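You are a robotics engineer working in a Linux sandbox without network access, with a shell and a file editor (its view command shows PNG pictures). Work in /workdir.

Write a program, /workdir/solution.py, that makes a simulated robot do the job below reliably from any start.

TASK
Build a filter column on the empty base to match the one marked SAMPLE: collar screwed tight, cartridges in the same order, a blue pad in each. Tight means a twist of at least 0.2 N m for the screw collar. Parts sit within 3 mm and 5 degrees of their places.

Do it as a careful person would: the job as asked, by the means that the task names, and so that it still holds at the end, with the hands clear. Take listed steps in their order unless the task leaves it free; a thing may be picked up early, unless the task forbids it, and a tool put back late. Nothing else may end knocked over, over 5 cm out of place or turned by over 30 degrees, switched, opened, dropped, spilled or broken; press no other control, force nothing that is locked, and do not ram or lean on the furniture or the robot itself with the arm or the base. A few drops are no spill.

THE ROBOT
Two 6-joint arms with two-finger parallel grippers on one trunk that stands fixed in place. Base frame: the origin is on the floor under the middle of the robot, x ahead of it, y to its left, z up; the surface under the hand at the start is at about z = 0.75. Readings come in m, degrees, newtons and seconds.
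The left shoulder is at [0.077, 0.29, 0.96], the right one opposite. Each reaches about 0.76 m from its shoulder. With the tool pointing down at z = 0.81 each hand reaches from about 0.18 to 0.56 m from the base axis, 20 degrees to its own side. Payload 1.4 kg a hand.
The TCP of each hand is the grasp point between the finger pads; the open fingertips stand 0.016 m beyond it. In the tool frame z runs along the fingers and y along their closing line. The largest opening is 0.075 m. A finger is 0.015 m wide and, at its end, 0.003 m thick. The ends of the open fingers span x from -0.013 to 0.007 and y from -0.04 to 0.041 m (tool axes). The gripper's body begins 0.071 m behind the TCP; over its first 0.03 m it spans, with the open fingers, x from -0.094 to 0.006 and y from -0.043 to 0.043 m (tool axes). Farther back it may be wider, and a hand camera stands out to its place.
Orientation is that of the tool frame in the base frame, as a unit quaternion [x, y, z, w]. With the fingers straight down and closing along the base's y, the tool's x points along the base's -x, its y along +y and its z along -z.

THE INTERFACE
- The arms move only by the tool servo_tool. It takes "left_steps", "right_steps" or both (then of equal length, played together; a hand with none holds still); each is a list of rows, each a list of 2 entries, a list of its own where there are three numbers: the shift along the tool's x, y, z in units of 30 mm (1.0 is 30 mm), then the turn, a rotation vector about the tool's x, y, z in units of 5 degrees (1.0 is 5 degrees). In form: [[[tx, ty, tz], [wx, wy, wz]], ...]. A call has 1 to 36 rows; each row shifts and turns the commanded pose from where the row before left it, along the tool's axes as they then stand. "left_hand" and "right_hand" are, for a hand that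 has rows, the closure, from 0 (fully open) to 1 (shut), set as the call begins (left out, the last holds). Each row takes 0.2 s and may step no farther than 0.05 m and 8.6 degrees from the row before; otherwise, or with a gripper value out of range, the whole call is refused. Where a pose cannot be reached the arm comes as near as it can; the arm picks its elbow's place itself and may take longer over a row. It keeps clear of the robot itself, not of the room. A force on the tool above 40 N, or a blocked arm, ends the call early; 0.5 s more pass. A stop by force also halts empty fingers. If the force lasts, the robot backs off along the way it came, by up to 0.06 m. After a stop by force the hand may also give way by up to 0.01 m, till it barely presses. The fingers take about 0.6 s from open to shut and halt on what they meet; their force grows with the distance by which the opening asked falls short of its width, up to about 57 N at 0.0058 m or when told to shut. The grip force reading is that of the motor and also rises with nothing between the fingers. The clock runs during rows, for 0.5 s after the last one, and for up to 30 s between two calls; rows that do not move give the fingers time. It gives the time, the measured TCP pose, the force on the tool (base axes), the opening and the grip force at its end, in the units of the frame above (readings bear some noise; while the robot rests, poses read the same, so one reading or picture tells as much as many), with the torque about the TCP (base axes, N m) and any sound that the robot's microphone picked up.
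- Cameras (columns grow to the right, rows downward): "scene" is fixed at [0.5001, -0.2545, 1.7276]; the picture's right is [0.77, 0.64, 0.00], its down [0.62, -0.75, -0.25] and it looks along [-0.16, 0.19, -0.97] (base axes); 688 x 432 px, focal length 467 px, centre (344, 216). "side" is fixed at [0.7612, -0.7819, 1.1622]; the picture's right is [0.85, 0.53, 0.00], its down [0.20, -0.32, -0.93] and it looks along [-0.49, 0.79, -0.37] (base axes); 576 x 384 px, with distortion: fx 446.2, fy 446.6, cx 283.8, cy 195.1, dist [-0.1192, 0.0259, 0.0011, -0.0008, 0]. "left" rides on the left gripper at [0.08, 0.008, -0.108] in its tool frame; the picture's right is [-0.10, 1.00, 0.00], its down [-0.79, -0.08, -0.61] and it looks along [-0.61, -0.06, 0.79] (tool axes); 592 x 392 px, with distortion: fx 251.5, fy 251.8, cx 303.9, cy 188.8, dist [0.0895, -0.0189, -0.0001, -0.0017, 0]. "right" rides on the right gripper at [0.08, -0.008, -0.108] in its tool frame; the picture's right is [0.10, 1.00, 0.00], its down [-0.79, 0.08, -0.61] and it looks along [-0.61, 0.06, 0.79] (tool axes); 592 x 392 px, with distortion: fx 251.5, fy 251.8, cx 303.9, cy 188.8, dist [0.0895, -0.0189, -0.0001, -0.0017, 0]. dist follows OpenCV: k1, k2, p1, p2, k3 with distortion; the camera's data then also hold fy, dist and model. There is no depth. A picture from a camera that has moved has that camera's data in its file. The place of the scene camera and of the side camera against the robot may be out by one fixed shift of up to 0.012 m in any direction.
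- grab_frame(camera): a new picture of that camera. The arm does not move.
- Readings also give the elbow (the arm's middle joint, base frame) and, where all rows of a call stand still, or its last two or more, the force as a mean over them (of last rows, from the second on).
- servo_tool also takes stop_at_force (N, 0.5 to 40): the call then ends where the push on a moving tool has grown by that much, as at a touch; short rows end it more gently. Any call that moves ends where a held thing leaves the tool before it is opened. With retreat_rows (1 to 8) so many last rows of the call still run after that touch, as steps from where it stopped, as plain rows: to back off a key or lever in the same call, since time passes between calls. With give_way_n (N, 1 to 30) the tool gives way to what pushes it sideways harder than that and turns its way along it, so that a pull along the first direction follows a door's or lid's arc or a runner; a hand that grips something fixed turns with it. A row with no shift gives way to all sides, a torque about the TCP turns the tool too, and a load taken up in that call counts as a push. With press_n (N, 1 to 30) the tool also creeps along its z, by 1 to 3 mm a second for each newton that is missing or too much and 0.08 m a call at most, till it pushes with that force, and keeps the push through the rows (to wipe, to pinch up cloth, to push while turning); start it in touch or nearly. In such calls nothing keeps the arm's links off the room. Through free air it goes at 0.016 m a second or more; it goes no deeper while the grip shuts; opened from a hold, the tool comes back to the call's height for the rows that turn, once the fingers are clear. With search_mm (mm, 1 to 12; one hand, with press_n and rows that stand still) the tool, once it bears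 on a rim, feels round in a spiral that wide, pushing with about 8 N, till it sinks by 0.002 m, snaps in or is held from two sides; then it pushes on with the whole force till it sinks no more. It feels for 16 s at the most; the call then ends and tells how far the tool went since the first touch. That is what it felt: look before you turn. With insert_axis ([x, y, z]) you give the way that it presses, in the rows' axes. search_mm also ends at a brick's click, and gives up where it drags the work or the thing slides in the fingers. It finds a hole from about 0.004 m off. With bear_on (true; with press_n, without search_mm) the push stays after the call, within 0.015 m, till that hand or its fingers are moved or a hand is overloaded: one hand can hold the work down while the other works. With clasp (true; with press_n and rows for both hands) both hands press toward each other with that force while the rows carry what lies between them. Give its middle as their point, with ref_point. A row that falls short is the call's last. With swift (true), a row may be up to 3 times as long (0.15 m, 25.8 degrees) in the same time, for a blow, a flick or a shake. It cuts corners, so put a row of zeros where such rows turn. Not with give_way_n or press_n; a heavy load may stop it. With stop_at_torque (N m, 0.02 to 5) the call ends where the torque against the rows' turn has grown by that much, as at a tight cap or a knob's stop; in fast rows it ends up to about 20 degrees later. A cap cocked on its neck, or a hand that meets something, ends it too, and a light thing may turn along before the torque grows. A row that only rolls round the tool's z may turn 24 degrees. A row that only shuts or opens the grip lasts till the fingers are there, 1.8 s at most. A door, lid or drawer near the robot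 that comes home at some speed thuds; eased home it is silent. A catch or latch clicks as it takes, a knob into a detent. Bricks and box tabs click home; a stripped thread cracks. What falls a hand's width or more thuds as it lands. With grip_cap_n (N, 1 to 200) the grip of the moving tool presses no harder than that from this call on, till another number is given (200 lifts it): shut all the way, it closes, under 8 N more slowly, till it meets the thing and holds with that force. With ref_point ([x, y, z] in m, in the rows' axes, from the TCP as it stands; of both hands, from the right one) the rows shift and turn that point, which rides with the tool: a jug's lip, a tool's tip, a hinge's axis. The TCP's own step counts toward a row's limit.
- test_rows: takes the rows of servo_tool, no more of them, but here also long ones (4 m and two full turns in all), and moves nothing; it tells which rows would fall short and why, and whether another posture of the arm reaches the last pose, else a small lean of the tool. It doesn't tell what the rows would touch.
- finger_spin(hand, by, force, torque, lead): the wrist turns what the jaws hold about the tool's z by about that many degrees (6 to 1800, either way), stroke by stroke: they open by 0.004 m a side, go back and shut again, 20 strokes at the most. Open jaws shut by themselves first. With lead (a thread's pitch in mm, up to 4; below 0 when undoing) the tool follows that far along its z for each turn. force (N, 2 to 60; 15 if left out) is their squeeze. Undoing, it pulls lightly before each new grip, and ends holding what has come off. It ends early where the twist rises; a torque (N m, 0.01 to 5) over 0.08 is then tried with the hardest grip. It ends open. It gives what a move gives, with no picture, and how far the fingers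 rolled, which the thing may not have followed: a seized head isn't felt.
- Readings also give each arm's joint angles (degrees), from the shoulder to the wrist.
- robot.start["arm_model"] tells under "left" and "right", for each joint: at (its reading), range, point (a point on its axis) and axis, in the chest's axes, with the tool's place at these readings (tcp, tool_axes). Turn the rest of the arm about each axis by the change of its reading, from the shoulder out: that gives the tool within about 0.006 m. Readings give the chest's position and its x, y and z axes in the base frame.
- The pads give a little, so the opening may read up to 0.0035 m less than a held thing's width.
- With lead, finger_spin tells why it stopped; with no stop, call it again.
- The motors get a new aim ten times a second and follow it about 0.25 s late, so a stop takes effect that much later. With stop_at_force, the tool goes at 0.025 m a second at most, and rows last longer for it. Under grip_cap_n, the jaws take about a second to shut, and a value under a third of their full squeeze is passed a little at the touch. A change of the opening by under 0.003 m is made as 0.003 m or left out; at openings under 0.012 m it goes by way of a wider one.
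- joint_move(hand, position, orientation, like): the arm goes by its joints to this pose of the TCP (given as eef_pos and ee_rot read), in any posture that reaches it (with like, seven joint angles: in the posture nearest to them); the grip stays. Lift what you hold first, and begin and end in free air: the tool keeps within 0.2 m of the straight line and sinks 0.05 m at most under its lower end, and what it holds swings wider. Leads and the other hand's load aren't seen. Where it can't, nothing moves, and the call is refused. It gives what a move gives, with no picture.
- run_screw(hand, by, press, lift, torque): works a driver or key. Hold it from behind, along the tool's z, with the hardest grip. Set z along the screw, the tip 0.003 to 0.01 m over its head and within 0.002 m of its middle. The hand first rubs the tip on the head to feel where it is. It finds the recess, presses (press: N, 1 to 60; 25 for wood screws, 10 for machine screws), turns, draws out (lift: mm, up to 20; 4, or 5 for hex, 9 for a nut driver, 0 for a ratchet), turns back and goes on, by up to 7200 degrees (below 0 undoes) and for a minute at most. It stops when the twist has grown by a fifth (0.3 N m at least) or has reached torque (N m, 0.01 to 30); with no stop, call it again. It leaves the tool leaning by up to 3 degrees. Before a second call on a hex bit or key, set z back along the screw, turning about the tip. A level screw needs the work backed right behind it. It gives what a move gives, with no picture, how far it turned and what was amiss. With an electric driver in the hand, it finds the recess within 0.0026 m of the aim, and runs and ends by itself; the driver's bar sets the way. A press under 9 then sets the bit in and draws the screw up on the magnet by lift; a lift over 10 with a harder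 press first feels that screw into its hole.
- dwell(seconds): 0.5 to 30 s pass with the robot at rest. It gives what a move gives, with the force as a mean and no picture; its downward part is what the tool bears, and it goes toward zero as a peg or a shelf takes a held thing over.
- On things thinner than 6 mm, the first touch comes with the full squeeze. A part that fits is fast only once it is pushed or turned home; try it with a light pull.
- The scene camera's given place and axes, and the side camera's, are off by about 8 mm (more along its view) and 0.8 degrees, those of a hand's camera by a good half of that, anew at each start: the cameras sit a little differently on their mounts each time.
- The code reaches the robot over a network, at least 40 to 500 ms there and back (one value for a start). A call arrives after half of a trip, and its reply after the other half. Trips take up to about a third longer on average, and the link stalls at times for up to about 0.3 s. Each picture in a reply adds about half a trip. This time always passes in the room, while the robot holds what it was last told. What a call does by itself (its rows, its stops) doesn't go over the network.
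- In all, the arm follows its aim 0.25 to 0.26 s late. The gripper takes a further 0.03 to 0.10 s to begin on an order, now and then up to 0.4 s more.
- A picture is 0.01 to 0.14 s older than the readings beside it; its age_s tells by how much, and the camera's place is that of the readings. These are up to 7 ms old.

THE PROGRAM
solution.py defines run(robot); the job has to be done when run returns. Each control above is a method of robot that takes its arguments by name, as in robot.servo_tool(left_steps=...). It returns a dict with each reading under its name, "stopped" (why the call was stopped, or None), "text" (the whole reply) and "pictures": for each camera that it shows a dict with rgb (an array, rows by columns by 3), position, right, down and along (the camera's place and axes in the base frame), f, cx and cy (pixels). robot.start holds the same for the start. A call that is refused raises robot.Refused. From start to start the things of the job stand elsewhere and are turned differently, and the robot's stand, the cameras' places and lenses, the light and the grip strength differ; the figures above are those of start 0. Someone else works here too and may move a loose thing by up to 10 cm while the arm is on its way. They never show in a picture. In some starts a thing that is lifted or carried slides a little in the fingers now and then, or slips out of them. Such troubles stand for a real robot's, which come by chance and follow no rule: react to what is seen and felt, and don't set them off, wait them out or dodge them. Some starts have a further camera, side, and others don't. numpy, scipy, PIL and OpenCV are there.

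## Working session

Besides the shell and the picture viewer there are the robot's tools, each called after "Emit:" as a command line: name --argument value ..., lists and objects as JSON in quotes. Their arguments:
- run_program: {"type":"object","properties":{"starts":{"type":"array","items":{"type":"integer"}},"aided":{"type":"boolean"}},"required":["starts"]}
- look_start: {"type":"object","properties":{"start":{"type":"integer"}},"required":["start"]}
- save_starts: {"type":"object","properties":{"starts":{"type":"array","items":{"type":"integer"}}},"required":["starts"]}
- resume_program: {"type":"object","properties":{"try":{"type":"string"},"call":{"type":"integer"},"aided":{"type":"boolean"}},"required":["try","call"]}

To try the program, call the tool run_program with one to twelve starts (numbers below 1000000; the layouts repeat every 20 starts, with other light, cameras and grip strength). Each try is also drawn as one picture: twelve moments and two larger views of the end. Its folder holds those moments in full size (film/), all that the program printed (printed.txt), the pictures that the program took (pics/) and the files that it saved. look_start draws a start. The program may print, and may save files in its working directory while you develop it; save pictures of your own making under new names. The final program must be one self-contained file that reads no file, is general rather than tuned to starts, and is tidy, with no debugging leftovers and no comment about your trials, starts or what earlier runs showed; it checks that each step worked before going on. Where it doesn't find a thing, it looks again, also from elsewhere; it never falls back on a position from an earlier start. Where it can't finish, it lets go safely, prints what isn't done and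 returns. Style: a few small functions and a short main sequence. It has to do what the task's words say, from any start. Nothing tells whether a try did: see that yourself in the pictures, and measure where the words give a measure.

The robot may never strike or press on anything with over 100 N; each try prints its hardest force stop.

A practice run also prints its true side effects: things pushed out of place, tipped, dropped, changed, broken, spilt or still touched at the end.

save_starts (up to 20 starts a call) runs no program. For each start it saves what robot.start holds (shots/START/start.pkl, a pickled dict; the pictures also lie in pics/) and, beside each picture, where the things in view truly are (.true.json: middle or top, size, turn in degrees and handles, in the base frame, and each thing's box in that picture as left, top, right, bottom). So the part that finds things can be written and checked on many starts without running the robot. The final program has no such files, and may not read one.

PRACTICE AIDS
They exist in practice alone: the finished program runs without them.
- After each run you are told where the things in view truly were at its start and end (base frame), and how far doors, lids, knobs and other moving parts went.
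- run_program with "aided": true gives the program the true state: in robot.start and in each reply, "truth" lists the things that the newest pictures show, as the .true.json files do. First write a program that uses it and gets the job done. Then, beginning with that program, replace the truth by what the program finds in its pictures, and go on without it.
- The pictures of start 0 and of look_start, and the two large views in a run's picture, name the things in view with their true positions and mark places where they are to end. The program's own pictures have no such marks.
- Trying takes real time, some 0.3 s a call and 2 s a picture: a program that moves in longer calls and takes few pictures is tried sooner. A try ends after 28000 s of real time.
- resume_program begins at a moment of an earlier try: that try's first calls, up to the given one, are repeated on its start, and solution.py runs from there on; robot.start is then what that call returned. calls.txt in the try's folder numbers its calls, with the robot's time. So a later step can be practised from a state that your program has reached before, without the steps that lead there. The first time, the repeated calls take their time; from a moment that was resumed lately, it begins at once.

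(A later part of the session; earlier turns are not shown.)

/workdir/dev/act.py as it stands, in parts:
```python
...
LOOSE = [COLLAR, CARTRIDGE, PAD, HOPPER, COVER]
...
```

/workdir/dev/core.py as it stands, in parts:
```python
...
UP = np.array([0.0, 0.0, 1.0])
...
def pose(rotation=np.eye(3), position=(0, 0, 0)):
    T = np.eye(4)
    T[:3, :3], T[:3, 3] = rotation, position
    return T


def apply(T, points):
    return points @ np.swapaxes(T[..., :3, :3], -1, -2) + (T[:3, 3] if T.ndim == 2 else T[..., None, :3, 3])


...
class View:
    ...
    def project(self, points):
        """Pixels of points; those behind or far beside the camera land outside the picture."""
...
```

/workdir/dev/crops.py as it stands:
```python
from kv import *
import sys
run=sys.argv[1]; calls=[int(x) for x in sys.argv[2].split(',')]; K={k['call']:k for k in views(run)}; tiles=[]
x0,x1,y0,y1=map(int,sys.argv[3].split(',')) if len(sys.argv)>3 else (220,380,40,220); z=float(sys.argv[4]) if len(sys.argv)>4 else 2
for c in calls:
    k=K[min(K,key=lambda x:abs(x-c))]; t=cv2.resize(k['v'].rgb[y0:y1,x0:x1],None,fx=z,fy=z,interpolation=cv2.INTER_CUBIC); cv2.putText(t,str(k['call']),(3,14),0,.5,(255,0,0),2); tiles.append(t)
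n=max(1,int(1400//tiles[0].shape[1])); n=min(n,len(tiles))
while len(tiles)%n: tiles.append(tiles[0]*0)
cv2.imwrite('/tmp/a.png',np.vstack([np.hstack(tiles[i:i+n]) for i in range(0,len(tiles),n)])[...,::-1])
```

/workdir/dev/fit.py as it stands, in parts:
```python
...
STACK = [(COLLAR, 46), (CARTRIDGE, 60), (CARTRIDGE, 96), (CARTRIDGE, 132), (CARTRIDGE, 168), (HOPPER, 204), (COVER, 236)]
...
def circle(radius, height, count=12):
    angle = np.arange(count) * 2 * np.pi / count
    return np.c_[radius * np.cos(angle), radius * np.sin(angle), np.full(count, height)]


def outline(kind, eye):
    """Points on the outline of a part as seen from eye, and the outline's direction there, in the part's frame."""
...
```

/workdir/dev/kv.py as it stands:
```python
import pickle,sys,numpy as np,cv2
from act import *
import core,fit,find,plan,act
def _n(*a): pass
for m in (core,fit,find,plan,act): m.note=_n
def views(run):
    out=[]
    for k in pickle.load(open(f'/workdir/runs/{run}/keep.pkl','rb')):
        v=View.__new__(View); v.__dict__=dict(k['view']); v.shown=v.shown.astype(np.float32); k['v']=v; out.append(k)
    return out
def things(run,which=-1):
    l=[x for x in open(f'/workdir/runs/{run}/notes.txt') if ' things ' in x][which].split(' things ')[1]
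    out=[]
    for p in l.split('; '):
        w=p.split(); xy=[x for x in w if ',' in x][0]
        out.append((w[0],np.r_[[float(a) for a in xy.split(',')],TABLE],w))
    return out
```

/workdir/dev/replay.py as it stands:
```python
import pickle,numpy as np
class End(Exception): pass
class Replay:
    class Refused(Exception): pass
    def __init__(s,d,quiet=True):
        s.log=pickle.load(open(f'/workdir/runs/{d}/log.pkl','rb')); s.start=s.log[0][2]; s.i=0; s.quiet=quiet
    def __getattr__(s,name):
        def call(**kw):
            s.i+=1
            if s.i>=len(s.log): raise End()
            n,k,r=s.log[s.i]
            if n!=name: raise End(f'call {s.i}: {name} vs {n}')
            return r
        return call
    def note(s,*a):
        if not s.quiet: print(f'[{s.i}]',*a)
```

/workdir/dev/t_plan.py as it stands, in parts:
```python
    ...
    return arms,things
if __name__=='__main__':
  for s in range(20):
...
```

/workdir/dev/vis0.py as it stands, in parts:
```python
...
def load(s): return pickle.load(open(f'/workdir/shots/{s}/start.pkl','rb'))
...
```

```bash
cd /workdir/runs && grep -v -E '   d |   turn| track' 022_start40/notes.txt | cut -c1-150 | awk '/fetch cartridge black/{f=1} f' | head -30; grep -E 'things|sample' 022_start40/notes.txt | cut -c1-900;  grep -E 'band \[ ?0.4[01] -0.1[56]' 022_start40/notes.txt | cut -c1-100
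```

```text
[293] fetch cartridge black [ 0.41 -0.15  0.75] right cost 0.7 yaw 20 pitch 30.0 False 470.7
[296]    band [ 0.39 -0.25  0.75] [ 0.68 -0.01  0.01] white
[296]    band [ 0.51 -0.21  0.75] [ 0.43 -0.29  0.15] yellow
[296]    band [ 0.39 -0.15  0.75] [ 0.26 -0.01  0.  ] black
[296]  confirm cartridge black True [0.52] [-20.05   1.53   0.  ]
[296] fetch cartridge black [ 0.39 -0.15  0.75] right cost 0.7 yaw 20 pitch 30.0 False 476.2
[299]    band [ 0.41 -0.16  0.75] [ 0.21 -0.    0.  ] black
[299]    band [ 0.39 -0.25  0.75] [ 0.6  -0.02  0.01] white
[299]    band [ 0.51 -0.21  0.75] [ 0.42 -0.28  0.15] yellow
[299]  confirm cartridge black True [1.06] [19.57 -0.04  0.  ]
[299] fetch cartridge black [ 0.41 -0.15  0.75] right cost 0.7 yaw 20 pitch 30.0 False 480.4
[302]    band [ 0.39 -0.25  0.75] [ 0.67 -0.02  0.01] white
[302]    band [ 0.51 -0.21  0.75] [ 0.45 -0.28  0.15] yellow
[302]    band [ 0.39 -0.15  0.75] [ 0.26 -0.    0.  ] black
[302]  confirm cartridge black True [0.51] [-18.97   1.84   0.  ]
[316]    band [ 0.39 -0.25  0.75] [0.69 0.01 0.  ] white
[316]    band [ 0.51 -0.21  0.75] [ 0.46 -0.27  0.16] yellow
[316]    band [ 0.51 -0.21  0.75] [ 0.41 -0.3   0.15] yellow
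[316]    band [ 0.39 -0.25  0.75] [ 0.65 -0.02  0.01] white
[316]    band [ 0.39 -0.25  0.75] [ 0.62 -0.01  0.01] white
[316]    band [ 0.51 -0.21  0.75] [ 0.43 -0.29  0.16] yellow
[316]    band [ 0.41 -0.16  0.75] [ 0.29 -0.    0.01] black
[337]    band [ 0.39 -0.25  0.75] [0.59 0.   0.  ] white
[337]    band [ 0.51 -0.21  0.75] [ 0.44 -0.27  0.16] yellow
[337]    band [ 0.41 -0.16  0.75] [0.25 0.   0.01] black
[337]    band [ 0.51 -0.21  0.75] [ 0.4  -0.29  0.15] yellow
[337]    band [ 0.39 -0.25  0.75] [ 0.65 -0.02  0.01] white
[337]    band [ 0.39 -0.25  0.75] [ 0.61 -0.01  0.01] white
[337]    band [ 0.51 -0.21  0.75] [ 0.43 -0.28  0.15] yellow
[337]    band [ 0.41 -0.15  0.75] [0.26 0.   0.01] black
[24] things colu  0.486,0.260 s0.0 dinf; colu  0.550,-0.080 s0.0 dinf; pad  0.398,0.127 s2.7 d0.35; pad  0.428,-0.075 s2.7 d0.26; pad  0.401,0.016 s2.3 d0.35; pad  0.367,0.253 s2.6 d0.28; hopp  0.321,0.109 s2.8 d0.34; coll  0.330,-0.115 s2.2 d0.25; cove  0.448,-0.376 s2.2 d0.33; cart black 0.415,-0.155 s0.8 d0.28; cart white 0.389,-0.254 s0.9 d0.25; cart green 0.362,-0.352 s1.3 d0.27; cart yellow 0.507,-0.207 s1.2 d0.32
[26] sample [array([0.47, 0.12, 0.22], dtype=float32), array([0.47, 0.02, 0.01], dtype=float32), array([ 0.44, -0.29,  0.17], dtype=float32), array([ 0.66, -0.02,  0.01], dtype=float32)] 1.0370092991848743 [-0.49 -0.75  0.  ]
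[24]    band [ 0.41 -0.15  0.75] [0.22 0.01 0.  ] black
[24]    band [ 0.41 -0.15  0.75] [0.27 0.   0.  ] black
[299]    band [ 0.41 -0.16  0.75] [ 0.21 -0.    0.  ] black
[316]    band [ 0.41 -0.16  0.75] [ 0.29 -0.    0.01] black
[337]    band [ 0.41 -0.16  0.75] [0.25 0.   0.01] black
[337]    band [ 0.41 -0.15  0.75] [0.26 0.   0.01] black
```

```bash
cd /workdir/runs && grep -E 'fetch|insert|sits|line|wiggle|blocked|TROUBLE|tighten|sync|set down|look' 022_start42/notes.txt | cut -c1-120
```

```text
[26] fetch collar None [ 0.31 -0.    0.75] right cost 0.2 yaw 40 pitch 15.0 False 59.9
[48]   line [-2.55 -1.32 -3.94]
[71]  insert (0, 0) [-0.73  0.93 -6.39] depth 6.0 [0.78 0.59] [-12.3, -4.5, 5.0]
[75]  sits collar 2.26 2.14 [-0.34 -0.33  0.91] [-1.24 -0.27]
[75] tighten right [ 70  60  50  40  30  20  10   0 -10 -20 -30] 15.0 162.4
[124]   sync [ 0.07  0.11 -0.31  0.3   0.06 -0.25] None
[171]   sync [ 0.09 -0.04 -0.08  0.2   0.06 -0.32] None
[212]  sits collar 2.15 2.09 [0.26 0.98 0.4 ] [-0.98  0.03]
[212] fetch cartridge green [ 0.37 -0.44  0.75] right cost 0.2 yaw -20 pitch 15.0 False 358.7
[231]   line [-1.89 -1.91 -5.7 ]
[253]  insert (0, 0) [ 0.48  0.33 -8.23] depth 8.0 [1.34 0.49] [-13.3, -4.7, 4.3]
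[257]  sits cartridge 1.96 1.96 [0.9  0.52 0.44] [-0.08 -0.03]
[257] fetch pad None [0.33 0.11 0.75] right cost 0.3 yaw 60 pitch 20.0 False 426.1
[277]   line [-1.81 -0.75 -4.01]
[290]  insert (0, 0) [-0.54  0.26  0.9 ] depth -1.1 [3.68 1.49] [-0.6, -0.9, 2.3]
[294]  sits pad 1.58 1.45 [ 1.01  0.38 -2.59] [0.1  0.45]
[294] fetch cartridge black [ 0.4  -0.32  0.75] right cost 0.3 yaw 0 pitch 20.0 False 483.8
[296]   sync [ 0.05 -0.05  0.17 -0.31  0.09  0.18] None
[317]   line [-1.82  0.64 -4.38]
[336]  insert (0, 0) [ 0.07  0.42 -7.92] depth 8.0 [1.52 1.11] [-12.0, -4.5, 2.8]
[340]  sits cartridge 1.52 1.50 [0.27 0.04 0.31] [0.58 0.37]
[340] fetch pad None [ 0.36 -0.09  0.75] right cost 0.5 yaw 40 pitch 25.0 False 551.2
[359]   line [-1.13 -1.63 -4.66]
[366]  insert (0, 0) [-0.11  0.03 -1.42] depth 0.4 [ 1.52 -0.21] [-6.0, -1.9, -0.3]
[370]  sits pad 1.67 1.47 [ 1.29  0.6  -2.49] [ 0.66 -0.85]
[370] fetch cartridge yellow [ 0.42 -0.22  0.75] right cost 0.5 yaw 10 pitch 25.0 False 600.2
[390]   line [-1.53 -2.43 -5.24]
[415]  insert (0, 0) [ 3.15  1.29 -8.56] depth 8.0 [1.49 0.24] [-10.3, -3.5, 4.7]
[419]  sits cartridge 1.42 1.41 [0.73 1.12 0.03] [-0.09 -0.3 ]
[419] fetch pad None [0.34 0.18 0.75] right cost 0.7 yaw 60 pitch 25.0 False 669.8
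[438]   line [-0.53  0.24 -4.19]
[446]  insert (0, 0) [-0.33  0.09  0.65] depth -1.1 [1.4  0.99] [-6.7, -2.2, -1.7]
[450]  sits pad 1.64 1.49 [ 1.33 -0.33 -2.19] [ 1.41 -0.56]
[450] fetch cartridge white [ 0.45 -0.41  0.75] right cost 0.7 yaw -20 pitch 30.0 False 727.3
[473]   line [-2.35 -1.03 -6.3 ]
[497]  insert (0, 0) [ 1.63  1.3  -8.38] depth 8.0 [1.25 0.67] [-9.5, -3.9, 4.7]
[501]  sits cartridge 1.00 0.97 [-0.21 -0.44  1.13] [-0.61 -0.55]
[501] fetch pad None [0.44 0.25 0.75] left cost 10.2 yaw -40 pitch 35.0 True 92.1
[518]  set down [ 0.4  -0.1   0.75] -50
[534] fetch pad None [ 0.4  -0.1   0.75] right cost 0.9 yaw 30 pitch 30.0 False 808.9
[557]   line [-1.22 -0.91 -3.68]
[564]  insert (0, 0) [-0.07 -0.76 -1.36] depth 1.0 [1.68 0.57] [-2.7, -0.5, 1.7]
[568]  sits pad 1.68 1.56 [ 1.32  0.73 -2.33] [ 0.16 -0.45]
[568] fetch hopper None [0.39 0.02 0.75] right cost 1.0 yaw 40 pitch 35.0 False 947.7
[593]   line [-0.89 -0.71 -4.07]
[610]  insert (0, 0) [ 6.06  1.75 -7.28] depth 8.0 [1.58 0.29] [-11.7, -2.9, -1.4]
[611]   line [-2.4  -1.53 -7.14]
[637]  insert (0, 0) [ 5.81  2.62 -7.72] depth 8.0 [ 1.44 -0.  ] [-10.6, -2.7, 2.3]
[638]   line [ 0.83 -0.95 -3.07]
[662]  insert (0.0015, 0) [ 6.5   1.27 -7.74] depth 8.0 [1.67 0.29] [-12.2, -4.3, -0.4]
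[663]   line [-1.87 -0.09 -7.91]
[678]  insert (-0.0015, 0) [ 4.46  0.64 -7.21] depth 8.0 [1.7  0.55] [-10.6, -3.2, -0.8]
[682]  sits hopper 2.14 1.95 [-0.84 -0.77 -0.73] [0.91 0.85]
[682] fetch cover None [ 0.34 -0.18  0.75] right cost 1.3 yaw 40 pitch 35.0 False 1094.2
[704]   line [-0.45 -0.19 -5.09]
[724]  insert (0, 0) [ 4.3   2.17 -6.38] depth 6.0 [1.5  0.95] [-7.4, -3.6, 0.3]
[728]  sits cover 1.69 1.67 [ 0.37 -0.59 -0.84] [-0.38 -0.01]
```

```bash
cd /workdir/dev && awk '/^\[(59[3-9]|60[0-9]|610)\]/' ../runs/022_start42/notes.txt | grep '   d' | cut -c1-50 | paste - - -; cat an10.py | head -40; cat rp.py
```

```text
[597]    d 10.2 0.3 0.0 -1.05 3	[598]    d 7.3 0.5 0.0 1.15 3	[599]    d 4.9 0.5 0.0 1.17 3
[601]    d 1.4 1.1 0.0 0.91 4	[602]    d -0.5 0.7 -0.2 1.25 4	[603]    d -3.1 0.2 -0.2 1.24 4
[604]    d -4.5 0.5 -0.2 1.36 4	[605]    d -6.8 0.3 -0.5 1.43 4	[606]    d -6.8 1.0 -0.1 1.56 4
[607]    d -7.0 1.2 -0.1 1.71 4	[608]    d -6.9 1.7 0.1 1.88 4	[609]    d -7.0 3.4 0.7 1.98 4
[610]    d -7.3 6.5 5.1 1.6 4		
from core import *
from replay import Replay
import pickle,sys
np.set_printoptions(precision=1,suppress=True,linewidth=200)
r=sys.argv[1]; M=pickle.load(open(f'/workdir/runs/{r}/moves.pkl','rb')); R=Replay(r); arm=Arm(R,'right',Calibration())
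for m in M:
    if m['hand']=='left': print('L',end=''); continue
    if 'follow' not in m['who'][:2] or len(m['aims'])<4: continue
    A=m['aims']; sg=np.sign(A[-1]-A[-3]); ok=(sg*np.degrees(m['r']-m['r0'])>1.5)&(sg*np.degrees(A[-1]-A[max(0,len(A)-8)])>1.5)
    if not ok[1:4].all(): continue
    res=np.degrees(A[-1]-m['r'])-sg*np.array([.3,.55+.095*m['tau'][1],1.25,1.05,.72,.72])
    Jw=arm.jacobian_at(np.array([-.044,0,-.186]),m['r']); e=Jw[:3,1:3]@np.radians(res[1:3])*1000
    print(m['i'],m['who'][2][:4],np.degrees(m['r'][2]).round(),res[1:4],'wrist xyz',e,'pitch %.1f'%res[1:4].sum(),end=' | ' if m['i']%2 else '\n')
"""replays a run's own solution.py offline with a hook on Arm.send; saves moves.pkl"""
import sys,pickle,numpy as np
from replay import *
run=sys.argv[1]; src=open(f'/workdir/runs/{run}/solution.py').read(); G={}; exec(src,G)
G['note']=lambda *a:None; G['keep']=lambda *a:None; G['note_things']=lambda *a:None
M=[]; send=G['Arm'].send
def hook(a,aims,opening=None,**o):
    import inspect
    r0,a0=a.reading.copy(),a.aim.copy(); s=send(a,aims,opening,**o)
    M.append(dict(i=a.robot.i,hand=a.name,who=[f.function for f in inspect.stack()[1:5]],aims=np.array(aims),r0=r0,a0=a0,r=a.reading.copy(),tau=a.weight_torque(a.reading),held=a.held and a.held.kind.name,J=a.jacobian_at(np.zeros(3),a.q))); return s
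G['Arm'].send=hook
try: G['experiment'](Replay(run))
except Exception as e: print(repr(e))
pickle.dump(M,open(f'/workdir/runs/{run}/moves.pkl','wb'))
```

```bash
cd /workdir/runs && grep -E 'fetch|insert|sits|wiggle|blocked|TROUBLE|tighten|set down|look|stroke' 022_start54/notes.txt | cut -c1-125 | head -90
```

```text
[31] fetch collar None [0.44 0.01 0.75] right cost 1.5 yaw 40 pitch 40.0 False 59.2
[81]  insert (0, 0) [-0.36 -1.08 -6.01] depth 6.0 [1.23 0.48] [-12.7, -8.1, 5.4]
[85]  sits collar 1.83 1.72 [-0.21 -0.31  1.08] [-0.22  0.02]
[85] tighten left [ 20  10   0 -10 -20 -30 -40 -50 -60 -70] 30.0 106.0
[89]   look True 45 [-0.13  0.35 -0.59]
[89]   stroke 1.68 [ 0.02 -0.15 50.78]
[110]   look True 38 [-3.36  2.87  0.65]
[110]   stroke 1.55 [-0.7  -0.3  50.23]
[133]   stroke 1.61 [12.29  8.18 49.54]
[150] TROUBLE the left arm cannot reach there
[184] tighten left [ 20  10   0 -10 -20 -30 -40 -50 -60 -70] 35.0 367.6
[187]   look True 47 [-2.06  1.65 -0.49]
[187]   stroke 1.55 [-2.97  4.1  49.19]
[208]   look True 53 [1.   0.67 1.2 ]
[208]   stroke 1.54 [-0.13 -0.16 48.43]
[217] TROUBLE the left arm was stopped: stopped in row 3 (left hand): the arm was blocked; the commanded pose is now the meas
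[250] tighten left [ 20  10   0 -10 -20 -30 -40 -50 -60 -70] 35.0 515.0
[253]   stroke 1.90 [ 0.07  0.12 48.21]
[277]   look True 38 [ 1.66 -0.53  0.9 ]
[277]   stroke 1.49 [-0.67  0.1  47.45]
[293]  sits collar 2.26 2.19 [1.81 1.   0.23] [-0.3   0.79]
[293] fetch cartridge green [ 0.4  -0.2   0.75] right cost 2.0 yaw 20 pitch 45.0 False 482.9
[344]  insert (0, 0) [ 0.9   2.46 -8.14] depth 8.0 [0.18 0.23] [-5.6, -4.4, 6.7]
[348]  sits cartridge 1.41 1.19 [0.2  0.07 1.35] [-0.38  0.21]
[348] fetch pad None [0.4  0.3  0.75] left cost 2.3 yaw 0 pitch 35.0 False 590.4
[384]  insert (0, 0) [-1.13  0.5  -0.1 ] depth 0.1 [ 0.14 -0.32] [0.5, 1.1, 2.3]
[388]  sits pad 1.84 1.78 [ 0.17 -1.33 -0.93] [ 0.53 -0.5 ]
[388] fetch cartridge black [ 0.41 -0.09  0.75] right cost 2.1 yaw 30 pitch 50.0 False 673.9
[440]  insert (0, 0) [ 1.77 -0.3  -7.1 ] depth 8.0 [1.12 0.77] [-15.4, -10.0, 3.7]
[444]  sits cartridge 1.38 1.29 [-1.01 -0.75  0.18] [0.6  0.54]
[444] fetch pad None [0.46 0.14 0.75] left cost 2.3 yaw -20 pitch 40.0 False 739.0
[479]  insert (0, 0) [-0.65  0.39 -2.35] depth 0.2 [ 1.18 -0.14] [-7.5, 2.9, -0.3]
[483]  sits pad 1.61 1.45 [ 0.98 -1.41 -0.14] [ 1.6  -1.58]
[483] fetch cartridge yellow [ 0.51 -0.11  0.75] left cost 2.6 yaw -50 pitch 40.0 False 879.8
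[520]  insert (0, 0) [-1.34  2.13 -1.85] depth 8.0 [ 0.7  -0.38] [-6.2, 2.9, 3.5]
[540]  insert (0, 0) [ 3.09 -2.17 -8.43] depth 8.0 [ 0.56 -0.54] [-1.9, 0.9, 4.2]
[544]  sits cartridge 1.72 1.57 [0.2  0.87 1.58] [-1.25  1.09]
[544] fetch pad None [0.41 0.22 0.75] left cost 2.7 yaw -10 pitch 45.0 False 957.9
[578]  insert (0, 0) [-1.36 -0.92 -5.5 ] depth 4.0 [ 1.77 -0.43] [-7.8, 4.2, -0.8]
[582]   look False 3 [ 0. -0. -0.]
[582]  sits pad 1.53 1.43 [-0.99 -0.14 -0.3 ] [ 0.79 -1.14]
[584]  sits pad 1.58 1.54 [-0.13 -1.84 -0.93] [-0.56 -0.38]
[584] fetch cartridge white [ 0.49 -0.29  0.75] right cost 4.4 yaw 0 pitch 55.0 False 823.6
[604]   look False 3 [0. 0. 0.]
[608]   look False 7 [-0.  0.  0.]
[608] TROUBLE the right arm has no clear way
[611]  set down [ 0.4  -0.01  0.75] 40
[657] fetch cartridge white [ 0.4  -0.01  0.75] left cost 2.7 yaw -40 pitch 45.0 False 1194.4
[743]  insert (0, 0) [ 2.14 -2.29  3.55] depth 8.0 [ 0.51 -0.67] [-5.8, 2.6, 0.6]
[805]  insert (0, 0) [ 2.15 -0.89  3.26] depth 8.0 [ 0.64 -0.19] [-3.1, 1.3, 1.2]
[868]  insert (0.0015, 0) [ 3.49 -1.79  3.41] depth 8.0 [0.17 0.74] [-8.8, 3.7, -1.1]
[892]  insert (-0.0015, 0) [ 2.44 -2.74  1.7 ] depth 8.0 [0.56 0.84] [-9.0, 3.7, 2.6]
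[909]  insert (0, 0.0015) [ 3.03 -0.25  1.75] depth 8.0 [ 0.61 -0.09] [-9.0, 1.9, 2.6]
[972]  insert (0, -0.0015) [ 1.81 -1.48  2.86] depth 8.0 [1.28 2.08] [-13.7, 4.5, -1.6]
[1017]  insert (0.003, 0) [ 7.23 -2.61  1.69] depth 8.0 [1.15 4.02] [-11.7, 4.6, 0.9]
[1030]  insert (-0.003, 0) [-2.46  1.13  1.79] depth 8.0 [1.87 0.31] [-2.7, 1.4, 3.0]
[1030] TROUBLE the cartridge does not go in
[1036]  set down [ 0.43 -0.01  0.75] -40
[1079] fetch cartridge white [ 0.43 -0.01  0.75] left cost 2.7 yaw -40 pitch 45.0 False 1709.6
[1160]  insert (0, 0) [ 0.67 -0.43  3.67] depth 8.0 [1.82 0.05] [-9.3, 4.2, 0.2]
[1222]  insert (0, 0) [3.13 0.46 3.48] depth 8.0 [0.86 0.13] [-14.3, 5.7, -3.0]
[1284]  insert (0.0015, 0) [ 5.44 -0.61  3.54] depth 8.0 [ 1.48 -0.22] [-6.2, 1.8, 0.9]
[1347]  insert (-0.0015, 0) [ 1.26 -0.1   3.21] depth 8.0 [ 1.95 -0.18] [-7.6, 2.9, -1.2]
[1409]  insert (0, 0.0015) [ 2.44 -0.03  3.67] depth 8.0 [ 1.25 -0.08] [-12.0, 5.0, -1.6]
[1471]  insert (0, -0.0015) [ 0.33 -2.17  2.69] depth 8.0 [ 1.34 -0.04] [-11.3, 4.9, -0.9]
[1533]  insert (0.003, 0) [ 5.01 -2.8   3.32] depth 8.0 [ 1.45 -1.21] [-14.7, 6.3, -3.8]
[1548]  insert (-0.003, 0) [-2.27  1.49 -3.59] depth 8.0 [ 2.03 -2.08] [-10.5, 6.0, -1.8]
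[1548] TROUBLE the cartridge does not go in
[1554]  set down [ 0.43 -0.01  0.75] -40
[1599] fetch cartridge white [ 0.43 -0.02  0.75] left cost 2.7 yaw -40 pitch 45.0 False 2324.0
[1682]  insert (0, 0) [ 1.89 -1.75  3.83] depth 8.0 [ 1.59 -0.94] [-10.5, 3.9, -2.6]
[1744]  insert (0, 0) [ 2.16 -2.25  4.07] depth 8.0 [ 3.12 -2.08] [-11.8, 6.4, -2.7]
[1806]  insert (0.0015, 0) [ 3.42 -1.08  4.16] depth 8.0 [ 1.07 -1.92] [-13.4, 6.5, -3.5]
[1869]  insert (-0.0015, 0) [ 3.99 -3.54  3.78] depth 8.0 [ 0.37 -0.05] [-4.4, 1.5, 0.5]
[1912]  insert (0, 0.0015) [0.19 1.52 7.7 ] depth 8.0 [ 6.66 -4.29] [-18.9, 8.6, -1.2]
[1914]   look False 1 [ 0. -0. -0.]
[1914] TROUBLE the column is not where it was
[1920]  set down [ 0.43 -0.01  0.75] -40
[1967] fetch cartridge white [ 0.44 -0.01  0.75] left cost 2.7 yaw -40 pitch 45.0 False 2787.6
[2049]  insert (0, 0) [ 1.34 -0.65  3.48] depth 8.0 [ 1.77 -0.04] [-10.7, 4.1, -1.8]
[2111]  insert (0, 0) [ 2.51 -1.36  3.26] depth 8.0 [ 1.02 -0.01] [-9.7, 4.1, -0.9]
[2174]  insert (0.0015, 0) [ 4.46 -1.53  3.4 ] depth 8.0 [0.07 0.95] [0.1, 0.3, 2.7]
[2191]  insert (-0.0015, 0) [ 2.73 -0.09  0.93] depth 8.0 [0.17 0.  ] [-8.1, 2.9, 1.2]
[2253]  insert (0, 0.0015) [ 4.72 -0.27  2.55] depth 8.0 [-0.09 -0.63] [-2.9, 1.2, 0.9]
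[2315]  insert (0, -0.0015) [ 2.25 -2.41  2.61] depth 8.0 [0.55 0.1 ] [-0.4, -0.3, 2.2]
[2377]  insert (0.003, 0) [ 6.   -3.39  2.92] depth 8.0 [0.05 0.25] [-8.2, 3.6, -0.6]
[2406]  insert (-0.003, 0) [ 2.09  1.98 -6.36] depth 8.0 [ 1.5  -0.29] [-10.8, 4.4, 3.5]
[2410]   look False 1 [-0.  0.  0.]
[2410]  sits cartridge 1.41 1.11 [-3.09  1.66  1.92] [-0.59  0.35]
[2412]  sits cartridge 1.46 1.28 [-3.25  0.74  2.36] [-0.83  0.72]
```

```bash
cd /workdir/runs && awk '/^\[(11[0-9]|1[2-4][0-9]|150|20[89]|21[0-7])\]/' 022_start54/notes.txt | grep -v '   d' | cut -c1-100; awk '/^\[(6[7-9][0-9]|70[0-9])\]/' 022_start54/notes.txt | cut -c1-130 | grep -v '   d'| tail -6;  awk '/^\[(68[0-9]|69[0-9]|70[0-5])\]/' 022_start54/notes.txt | grep '   d' | cut -c1-40 | paste - - - | head -5; tail -22 022_start54/notes.txt | grep -v '   d' | cut -c1-140 | head -3; grep -E 'fetch|insert|sits|wiggle|blocked|TROUBLE|tighten|set down|look|stroke' 022_start54/notes.txt | cut -c1-125 | tail -n +91 | head -14
```

```text
[110]   look True 38 [-3.36  2.87  0.65]
[110]   stroke 1.55 [-0.7  -0.3  50.23]
[120]    turn 10 0.07 -0.05 [-33.18  22.36   9.91] [10.4, -6.7, 0.5]
[121]    turn 0 0.15 0.03 [-2.21  9.87 37.5 ] [3.9, -3.3, 11.9]
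[122]    turn -10 0.15 0.03 [ 0.73  9.93 40.31] [0.1, -0.7, 12.8]
[123]    turn -20 0.16 0.04 [ 0.73 10.74 40.61] [1.1, -1.0, 13.9]
[124]    turn -30 0.18 0.05 [ 0.8  12.21 38.58] [-15.7, 8.0, 15.3]
[125]    turn -40 0.17 0.04 [ 1.12 12.52 38.74] [-15.8, 7.7, 15.5]
[126]    turn -50 0.18 0.05 [ 1.97 13.54 38.82] [-15.0, 7.2, 14.9]
[127]    turn -60 0.12 -0.01 [ 3.11 14.2  38.77] [-11.6, 6.2, 14.5]
[128]    turn -70 0.13 0.00 [ 4.62 14.64 38.82] [-13.3, 6.1, 12.5]
[132]   sync [-0.02  0.9  -0.89  1.42  0.11  0.19] None
[133]   stroke 1.61 [12.29  8.18 49.54]
[143]    turn 10 0.14 0.01 [-3.87  2.52 42.85] [11.5, -8.3, 3.7]
[144]    turn 0 0.14 0.01 [-1.84  1.01 45.93] [11.2, -8.5, 5.6]
[145]    turn -10 0.16 0.02 [-1.57  0.39 46.06] [9.8, -7.1, 5.4]
[146]    turn -20 0.12 -0.01 [-2.01  0.41 45.96] [10.1, -6.6, 6.4]
[147]    turn -30 0.16 0.02 [-2.25  0.35 44.15] [-14.2, 5.1, 5.3]
[148]    turn -40 0.15 0.01 [-2.4   0.14 43.96] [-14.9, 4.5, 4.8]
[149]    turn -50 0.15 0.01 [-2.4  -0.3  44.05] [-10.0, 2.5, 5.6]
[150]    turn -60 0.15 0.01 [-2.28 -0.19 43.79] [-14.5, 4.1, 5.3]
[150] TROUBLE the left arm cannot reach there
[208]   look True 53 [1.   0.67 1.2 ]
[208]   stroke 1.54 [-0.13 -0.16 48.43]
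[213]    turn 10 0.13 0.00 [-3.97 -0.73 39.87] [4.4, -3.4, 16.1]
[214]    turn 0 0.16 0.02 [-3.71 -0.37 39.66] [1.9, -3.5, 16.5]
[215]    turn -10 0.18 0.04 [-4.11 -0.02 39.28] [2.6, -3.2, 16.6]
[216]    turn -20 0.14 0.00 [-3.94  0.06 39.18] [4.9, -4.0, 15.4]
[217] TROUBLE the left arm was stopped: stopped in row 3 (left hand): the arm was blocked; the comma
[679]   hold cartridge 41.1 [21.48  1.75 23.82] steady 0.96 [0.19 1.65 0.13] slid 1.14 [0.3  1.61 1.74] 3.0
[681]   hold cartridge 41.1 [21.67  3.4  23.94] steady 1.16 [-1.71  1.96 -1.13] slid 1.57 [ 0.75  2.37 -3.33] 1.9
[681]   top cartridge 1.45 [-2.34 -0.18  0.  ]
[682]   line [-4.12  0.91 -9.14]
[683]   hold cartridge 41.1 [22.42  5.76 20.61] steady 1.50 [-1.01  0.06 -0.68] slid 1.69 [ 0.46  0.27 -2.27] -0.8
[683]   top cartridge 1.43 [ 0.88 -0.74  0.  ]
[688]    d 10.1 0.7 0.0 -1.04 5	[692]    d 4.6 0.7 0.0 0.94 8	[693]    d 3.9 0.8 0.0 1.45 8
[695]    d 3.6 0.6 0.0 1.2 9	[696]    d 3.4 0.5 0.0 1.39 9	[697]    d 3.2 0.9 0.0 1.58 9
[700]    d 3.4 0.9 0.0 1.19 11	[702]    d 3.4 1.0 0.0 1.21 12	[704]    d 3.5 1.1 0.0 1.18 13
[705]    d 3.4 1.0 0.0 1.52 13		
[2758]  at [0.7  0.42 0.64] [-0.3  -0.1   0.05]
[2760]  gripped 2.10 [ 0.52 -0.3   0.  ] 24.7
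[2762]   hold hopper 56.4 [24.94  1.22 26.9 ] steady 2.33 [-0.1  -0.11 -0.06] slid 2.78 [ 0.18 -0.13  0.09] 1.7
[2412] fetch pad None [0.38 0.08 0.75] left cost 3.6 yaw -30 pitch 45.0 False 3263.1
[2447]  insert (0, 0) [-1.32  1.89 -2.94] depth 2.0 [ 1.05 -0.53] [4.1, -2.3, 3.7]
[2451]   look False 1 [0. 0. 0.]
[2451]  sits pad 1.58 1.59 [ 1.09 -1.01  0.99] [ 0.95 -0.41]
[2453]  sits pad 1.76 1.76 [ 2.93 -0.87 -0.05] [0.32 0.17]
[2453] fetch hopper None [0.56 0.18 0.75] left cost 3.3 yaw 10 pitch 50.0 False 3322.9
[2468]   look False 5 [-0.  0.  0.]
[2472]   look False 18 [ 0. -0.  0.]
[2472] TROUBLE the left arm has no clear way
[2478]  set down [ 0.43 -0.01  0.75] -40
[2525] fetch hopper None [ 0.44 -0.01  0.75] left cost 3.1 yaw -40 pitch 50.0 False 3477.0
[2543]   look False 3 [0. 0. 0.]
[2543] TROUBLE the left arm has no clear way
[2549]  set down [ 0.43 -0.01  0.75] -40
```

```bash
cd /workdir/dev && python3 crops.py 022_start54 110,133,604,680,1032,2410 100,500,0,300 1.15
```

```text
(no output)
```

View /tmp/a.png

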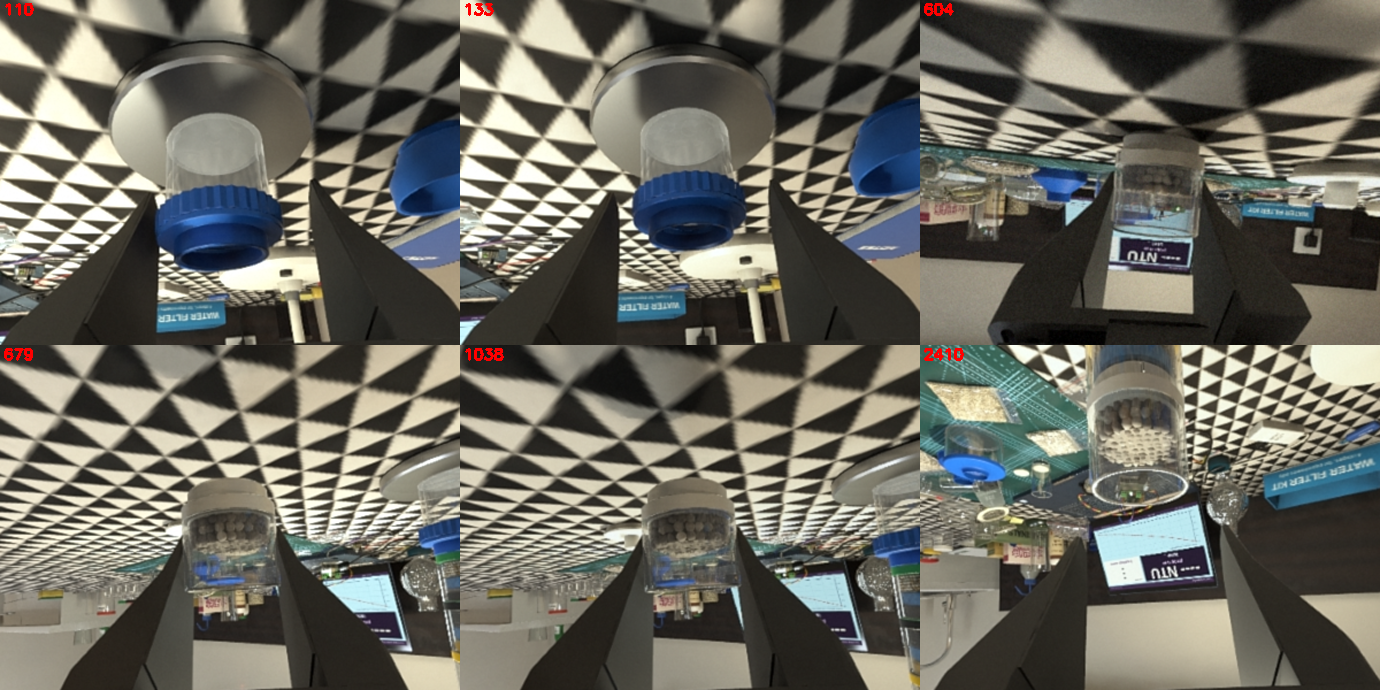

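```bash
cd /workdir/dev && python3 - <<'E'
import pickle,numpy as np
np.set_printoptions(precision=1,suppress=True,linewidth=200)
L=pickle.load(open('/workdir/runs/022_start54/log.pkl','rb'))
for i in list(range(106,123))+list(range(211,218)):
    n,k,r=L[i]
    if 't' not in r or r['t'] is None: continue
    st=np.array(k.get('left_steps',[[[0]*3]*2]))
    print(i,n[:5],len(st),'shift',st[:,0].sum(0)*30,'turn',st[:,1].sum(0)*5,np.array(r['left_joint angles'])[[0,1,3,4,5,6]],np.array(r['left_eef_pos'])*1000,r['left_contact_force'],r['left_finger_gap'])
print(L[0][2]['arm_model']['left']['range'])
E
awk '/^\[(11[0-9])\]/' ../runs/022_start54/notes.txt | grep '   d' | cut -c1-40 | paste - - -
```

```text
106 servo 4 shift [-23.4   4.7 -19.3] turn [-2.4 -2.6  0.6] [ 22.3  69.   34.6  52.8  67.5 -44.4] [588.9  45.5 824. ] [1.3, 0.2, 4.0] 0.0564
107 servo 3 shift [0. 0. 0.] turn [-0.  0. -0.] [ 22.3  68.2  35.6  52.1  67.5 -44.4] [589.3  44.6 826.4] [-9.3, 3.9, -1.0] 0.0749
108 servo 21 shift [-5.4 -2.4 -7. ] turn [-46.8   2.  -76.7] [ 29.4  73.4  23.9  59.2 111.   44.6] [589.3  36.6 830.6] [-10.2, 5.6, -0.7] 0.0749
109 joint 1 shift [0 0 0] turn [0 0 0] [ 29.4  74.7  25.   59.9 111.1  44.6] [581.5  42.4 811.9] [9.3, -4.9, -2.3] 0.0749
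111 servo 7 shift [ -9.6   0.8 -15.7] turn [ 0.4 -0.6 -0.4] [ 29.3  72.8  21.8  61.4 111.1  44.6] [590.2  38.  845.8] [6.0, -2.8, 0.9] 0.0749
112 servo 2 shift [-10.5  -3.9  -7.1] turn [ 0.9 -1.5 -0.7] [ 29.2  71.2  24.5  58.8 111.3  44.5] [594.7  37.3 850.5] [-3.0, 2.0, -1.7] 0.0749
113 servo 2 shift [9.2 3.8 9.5] turn [-0.7  1.1  0.5] [ 29.2  70.9  23.5  59.5 111.2  44.6] [595.3  36.5 858. ] [-9.9, 5.8, 0.0] 0.0749
114 servo 2 shift [-3.8 -0.6 -3.7] turn [ 0.1 -0.5 -0.1] [ 29.2  73.2  22.4  60.9 111.3  44.5] [589.7  40.4 839.2] [9.3, -5.3, 0.6] 0.0749
115 servo 2 shift [-1.4 -1.4 -1.3] turn [ 0.4  0.  -0.2] [ 29.2  72.2  22.   60.7 111.2  44.6] [593.   37.9 851.5] [-22.0, 12.0, -3.2] 0.0749
116 servo 3 shift [13.3  4.7 14.9] turn [-1.5  1.4  0.7] [ 29.2  73.4  22.2  61.  111.2  44.5] [590.   39.9 838.9] [3.8, -1.6, 0.4] 0.0749
117 servo 2 shift [-0.3 -0.3  0.5] turn [ 0.1 -0.1 -0. ] [ 29.2  74.5  23.2  61.2 111.2  44.6] [583.7  43.4 821.3] [-20.6, 11.9, -3.3] 0.0749
118 servo 3 shift [0. 0. 0.] turn [-0.  0. -0.] [ 29.3  74.8  22.5  60.8 110.6  44.5] [585.6  39.2 822.5] [8.0, -5.6, -0.7] 0.0564
119 servo 4 shift [19.   7.8 14.2] turn [-1.8  2.9  1.3] [ 29.3  75.5  22.4  61.  110.6  44.5] [583.9  39.7 816.8] [-7.1, 3.0, 1.7] 0.0564
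120 servo 5 shift [2.4 4.5 5.8] turn [ 5.8 -0.7  9. ] [ 28.2  67.4  44.7  50.2 107.5  34.5] [558.2  62.1 784.4] [10.4, -6.7, 0.5] 0.0567
121 servo 4 shift [17.   2.9 26.1] turn [ 4.8 -0.1  8.8] [ 27.4  61.4  52.2  37.5 103.8  24.7] [586.1  51.5 814. ] [3.9, -3.3, 11.9] 0.0567
122 servo 3 shift [ 1.7  2.8 -1.5] turn [ 4.7 -0.2  8.8] [26.6 59.1 56.5 32.6 99.  15.2] [588.4  52.2 817.3] [0.1, -0.7, 12.8] 0.0567
211 servo 3 shift [ 0. -0.  0.] turn [-0.  0.  0.] [ 29.1  67.8  38.1  48.6 114.4  42.8] [596.  50. 822.] [-1.4, 0.9, 0.0] 0.0562
212 servo 4 shift [96.5 37.7 57.5] turn [-8.  15.1  6.7] [ 29.1  68.6  37.9  48.9 113.9  42.8] [593.4  49.4 814.8] [5.0, -3.7, 15.5] 0.0562
213 servo 4 shift [ 8.1 10.5  5.1] turn [ 6.1 -0.9  8.6] [ 28.7  60.1  56.1  32.8 110.8  32.2] [591.7  51.8 814.4] [4.4, -3.4, 16.1] 0.0562
214 servo 3 shift [6.1 5.2 1.2] turn [4.7 0.6 8.6] [ 27.6  57.5  61.6  26.9 105.5  22.8] [591.8  53.  814.8] [1.9, -3.5, 16.5] 0.0562
215 servo 3 shift [4.1 3.5 0.2] turn [4.9 0.4 8.3] [26.5 55.6 65.6 22.6 99.2 13. ] [591.9  54.2 814.9] [2.6, -3.2, 16.6] 0.0562
216 servo 3 shift [2.4 2.4 0.2] turn [5.  0.2 8.1] [25.2 54.5 68.1 19.8 92.8  3.8] [592.1  55.2 815.2] [4.9, -4.0, 15.4] 0.0562
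217 servo 3 shift [11.8  2.2 14. ] turn [5.1 2.6 8. ] [23.9 54.8 66.1 21.5 85.8 -6.1] [595.3  54.7 821.2] [-2.7, 1.7, 4.0] 0.0562
[[-148.0, 173.0], [-88.0, 118.0], [0.0, 0.0], [2.0, 175.0], [-88.0, 88.0], [2.0, 178.0], [-118.0, 118.0]]
[115]    d 24.9 0.9 0.0 -0.33 4	[117]    d -5.0 5.9 0.0 -0.5 5	
```

```bash
cd /workdir/dev && cat > ov.py <<'E'
"""ov.py RUN calls [zoom] [x0,x1,y0,y1]: held part (red) and column top (green) drawn over views"""
from kv import *
import sys
KS={k.name:k for k in LOOSE}
def draw(v,items,box,z,label=''):
    x0,x1,y0,y1=box; t=cv2.resize(v.rgb[y0:y1,x0:x1],None,fx=z,fy=z,interpolation=cv2.INTER_CUBIC)
    for kind,T,col in items:
        p=v.project(apply(T,outline(kind,apply(np.linalg.inv(T),v.T[:3,3]))[0]))
        for u in ((p-[x0,y0]+.5)*z-.5)[::2]: cv2.circle(t,tuple(int(round(a)) for a in u),1,col,-1)
    cv2.putText(t,label,(3,14),0,.5,(255,0,0),2); return t
def sheet(tiles,path='/tmp/a.png'):
    n=min(len(tiles),max(1,int(1500//tiles[0].shape[1])))
    while len(tiles)%n: tiles.append(tiles[0]*0)
    cv2.imwrite(path,np.vstack([np.hstack(tiles[i:i+n]) for i in range(0,len(tiles),n)])[...,::-1])
if __name__=='__main__':
    K={k['call']:k for k in views(sys.argv[1])}; z=float(sys.argv[3]) if len(sys.argv)>3 else 3; tiles=[]
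    box=list(map(int,sys.argv[4].split(','))) if len(sys.argv)>4 else (240,370,30,230)
    for c in map(int,sys.argv[2].split(',')):
        k=K[min(K,key=lambda x:abs(x-c))]; v=k['v']; items=[]
        if k['held']: items.append((KS[k['held']],v.tool@k['hold'],(255,0,0)))
        if k['level']: kind,h=STACK[k['level']-1]; items.append((kind,pose(position=k['column']+h/1000*UP),(0,255,0)))
        tiles.append(draw(v,items,box,z,str(k['call'])))
    sheet(tiles)
E
python3 ov.py 022_start54 679,681,683,745 2.8
```

```text
(no output)
```

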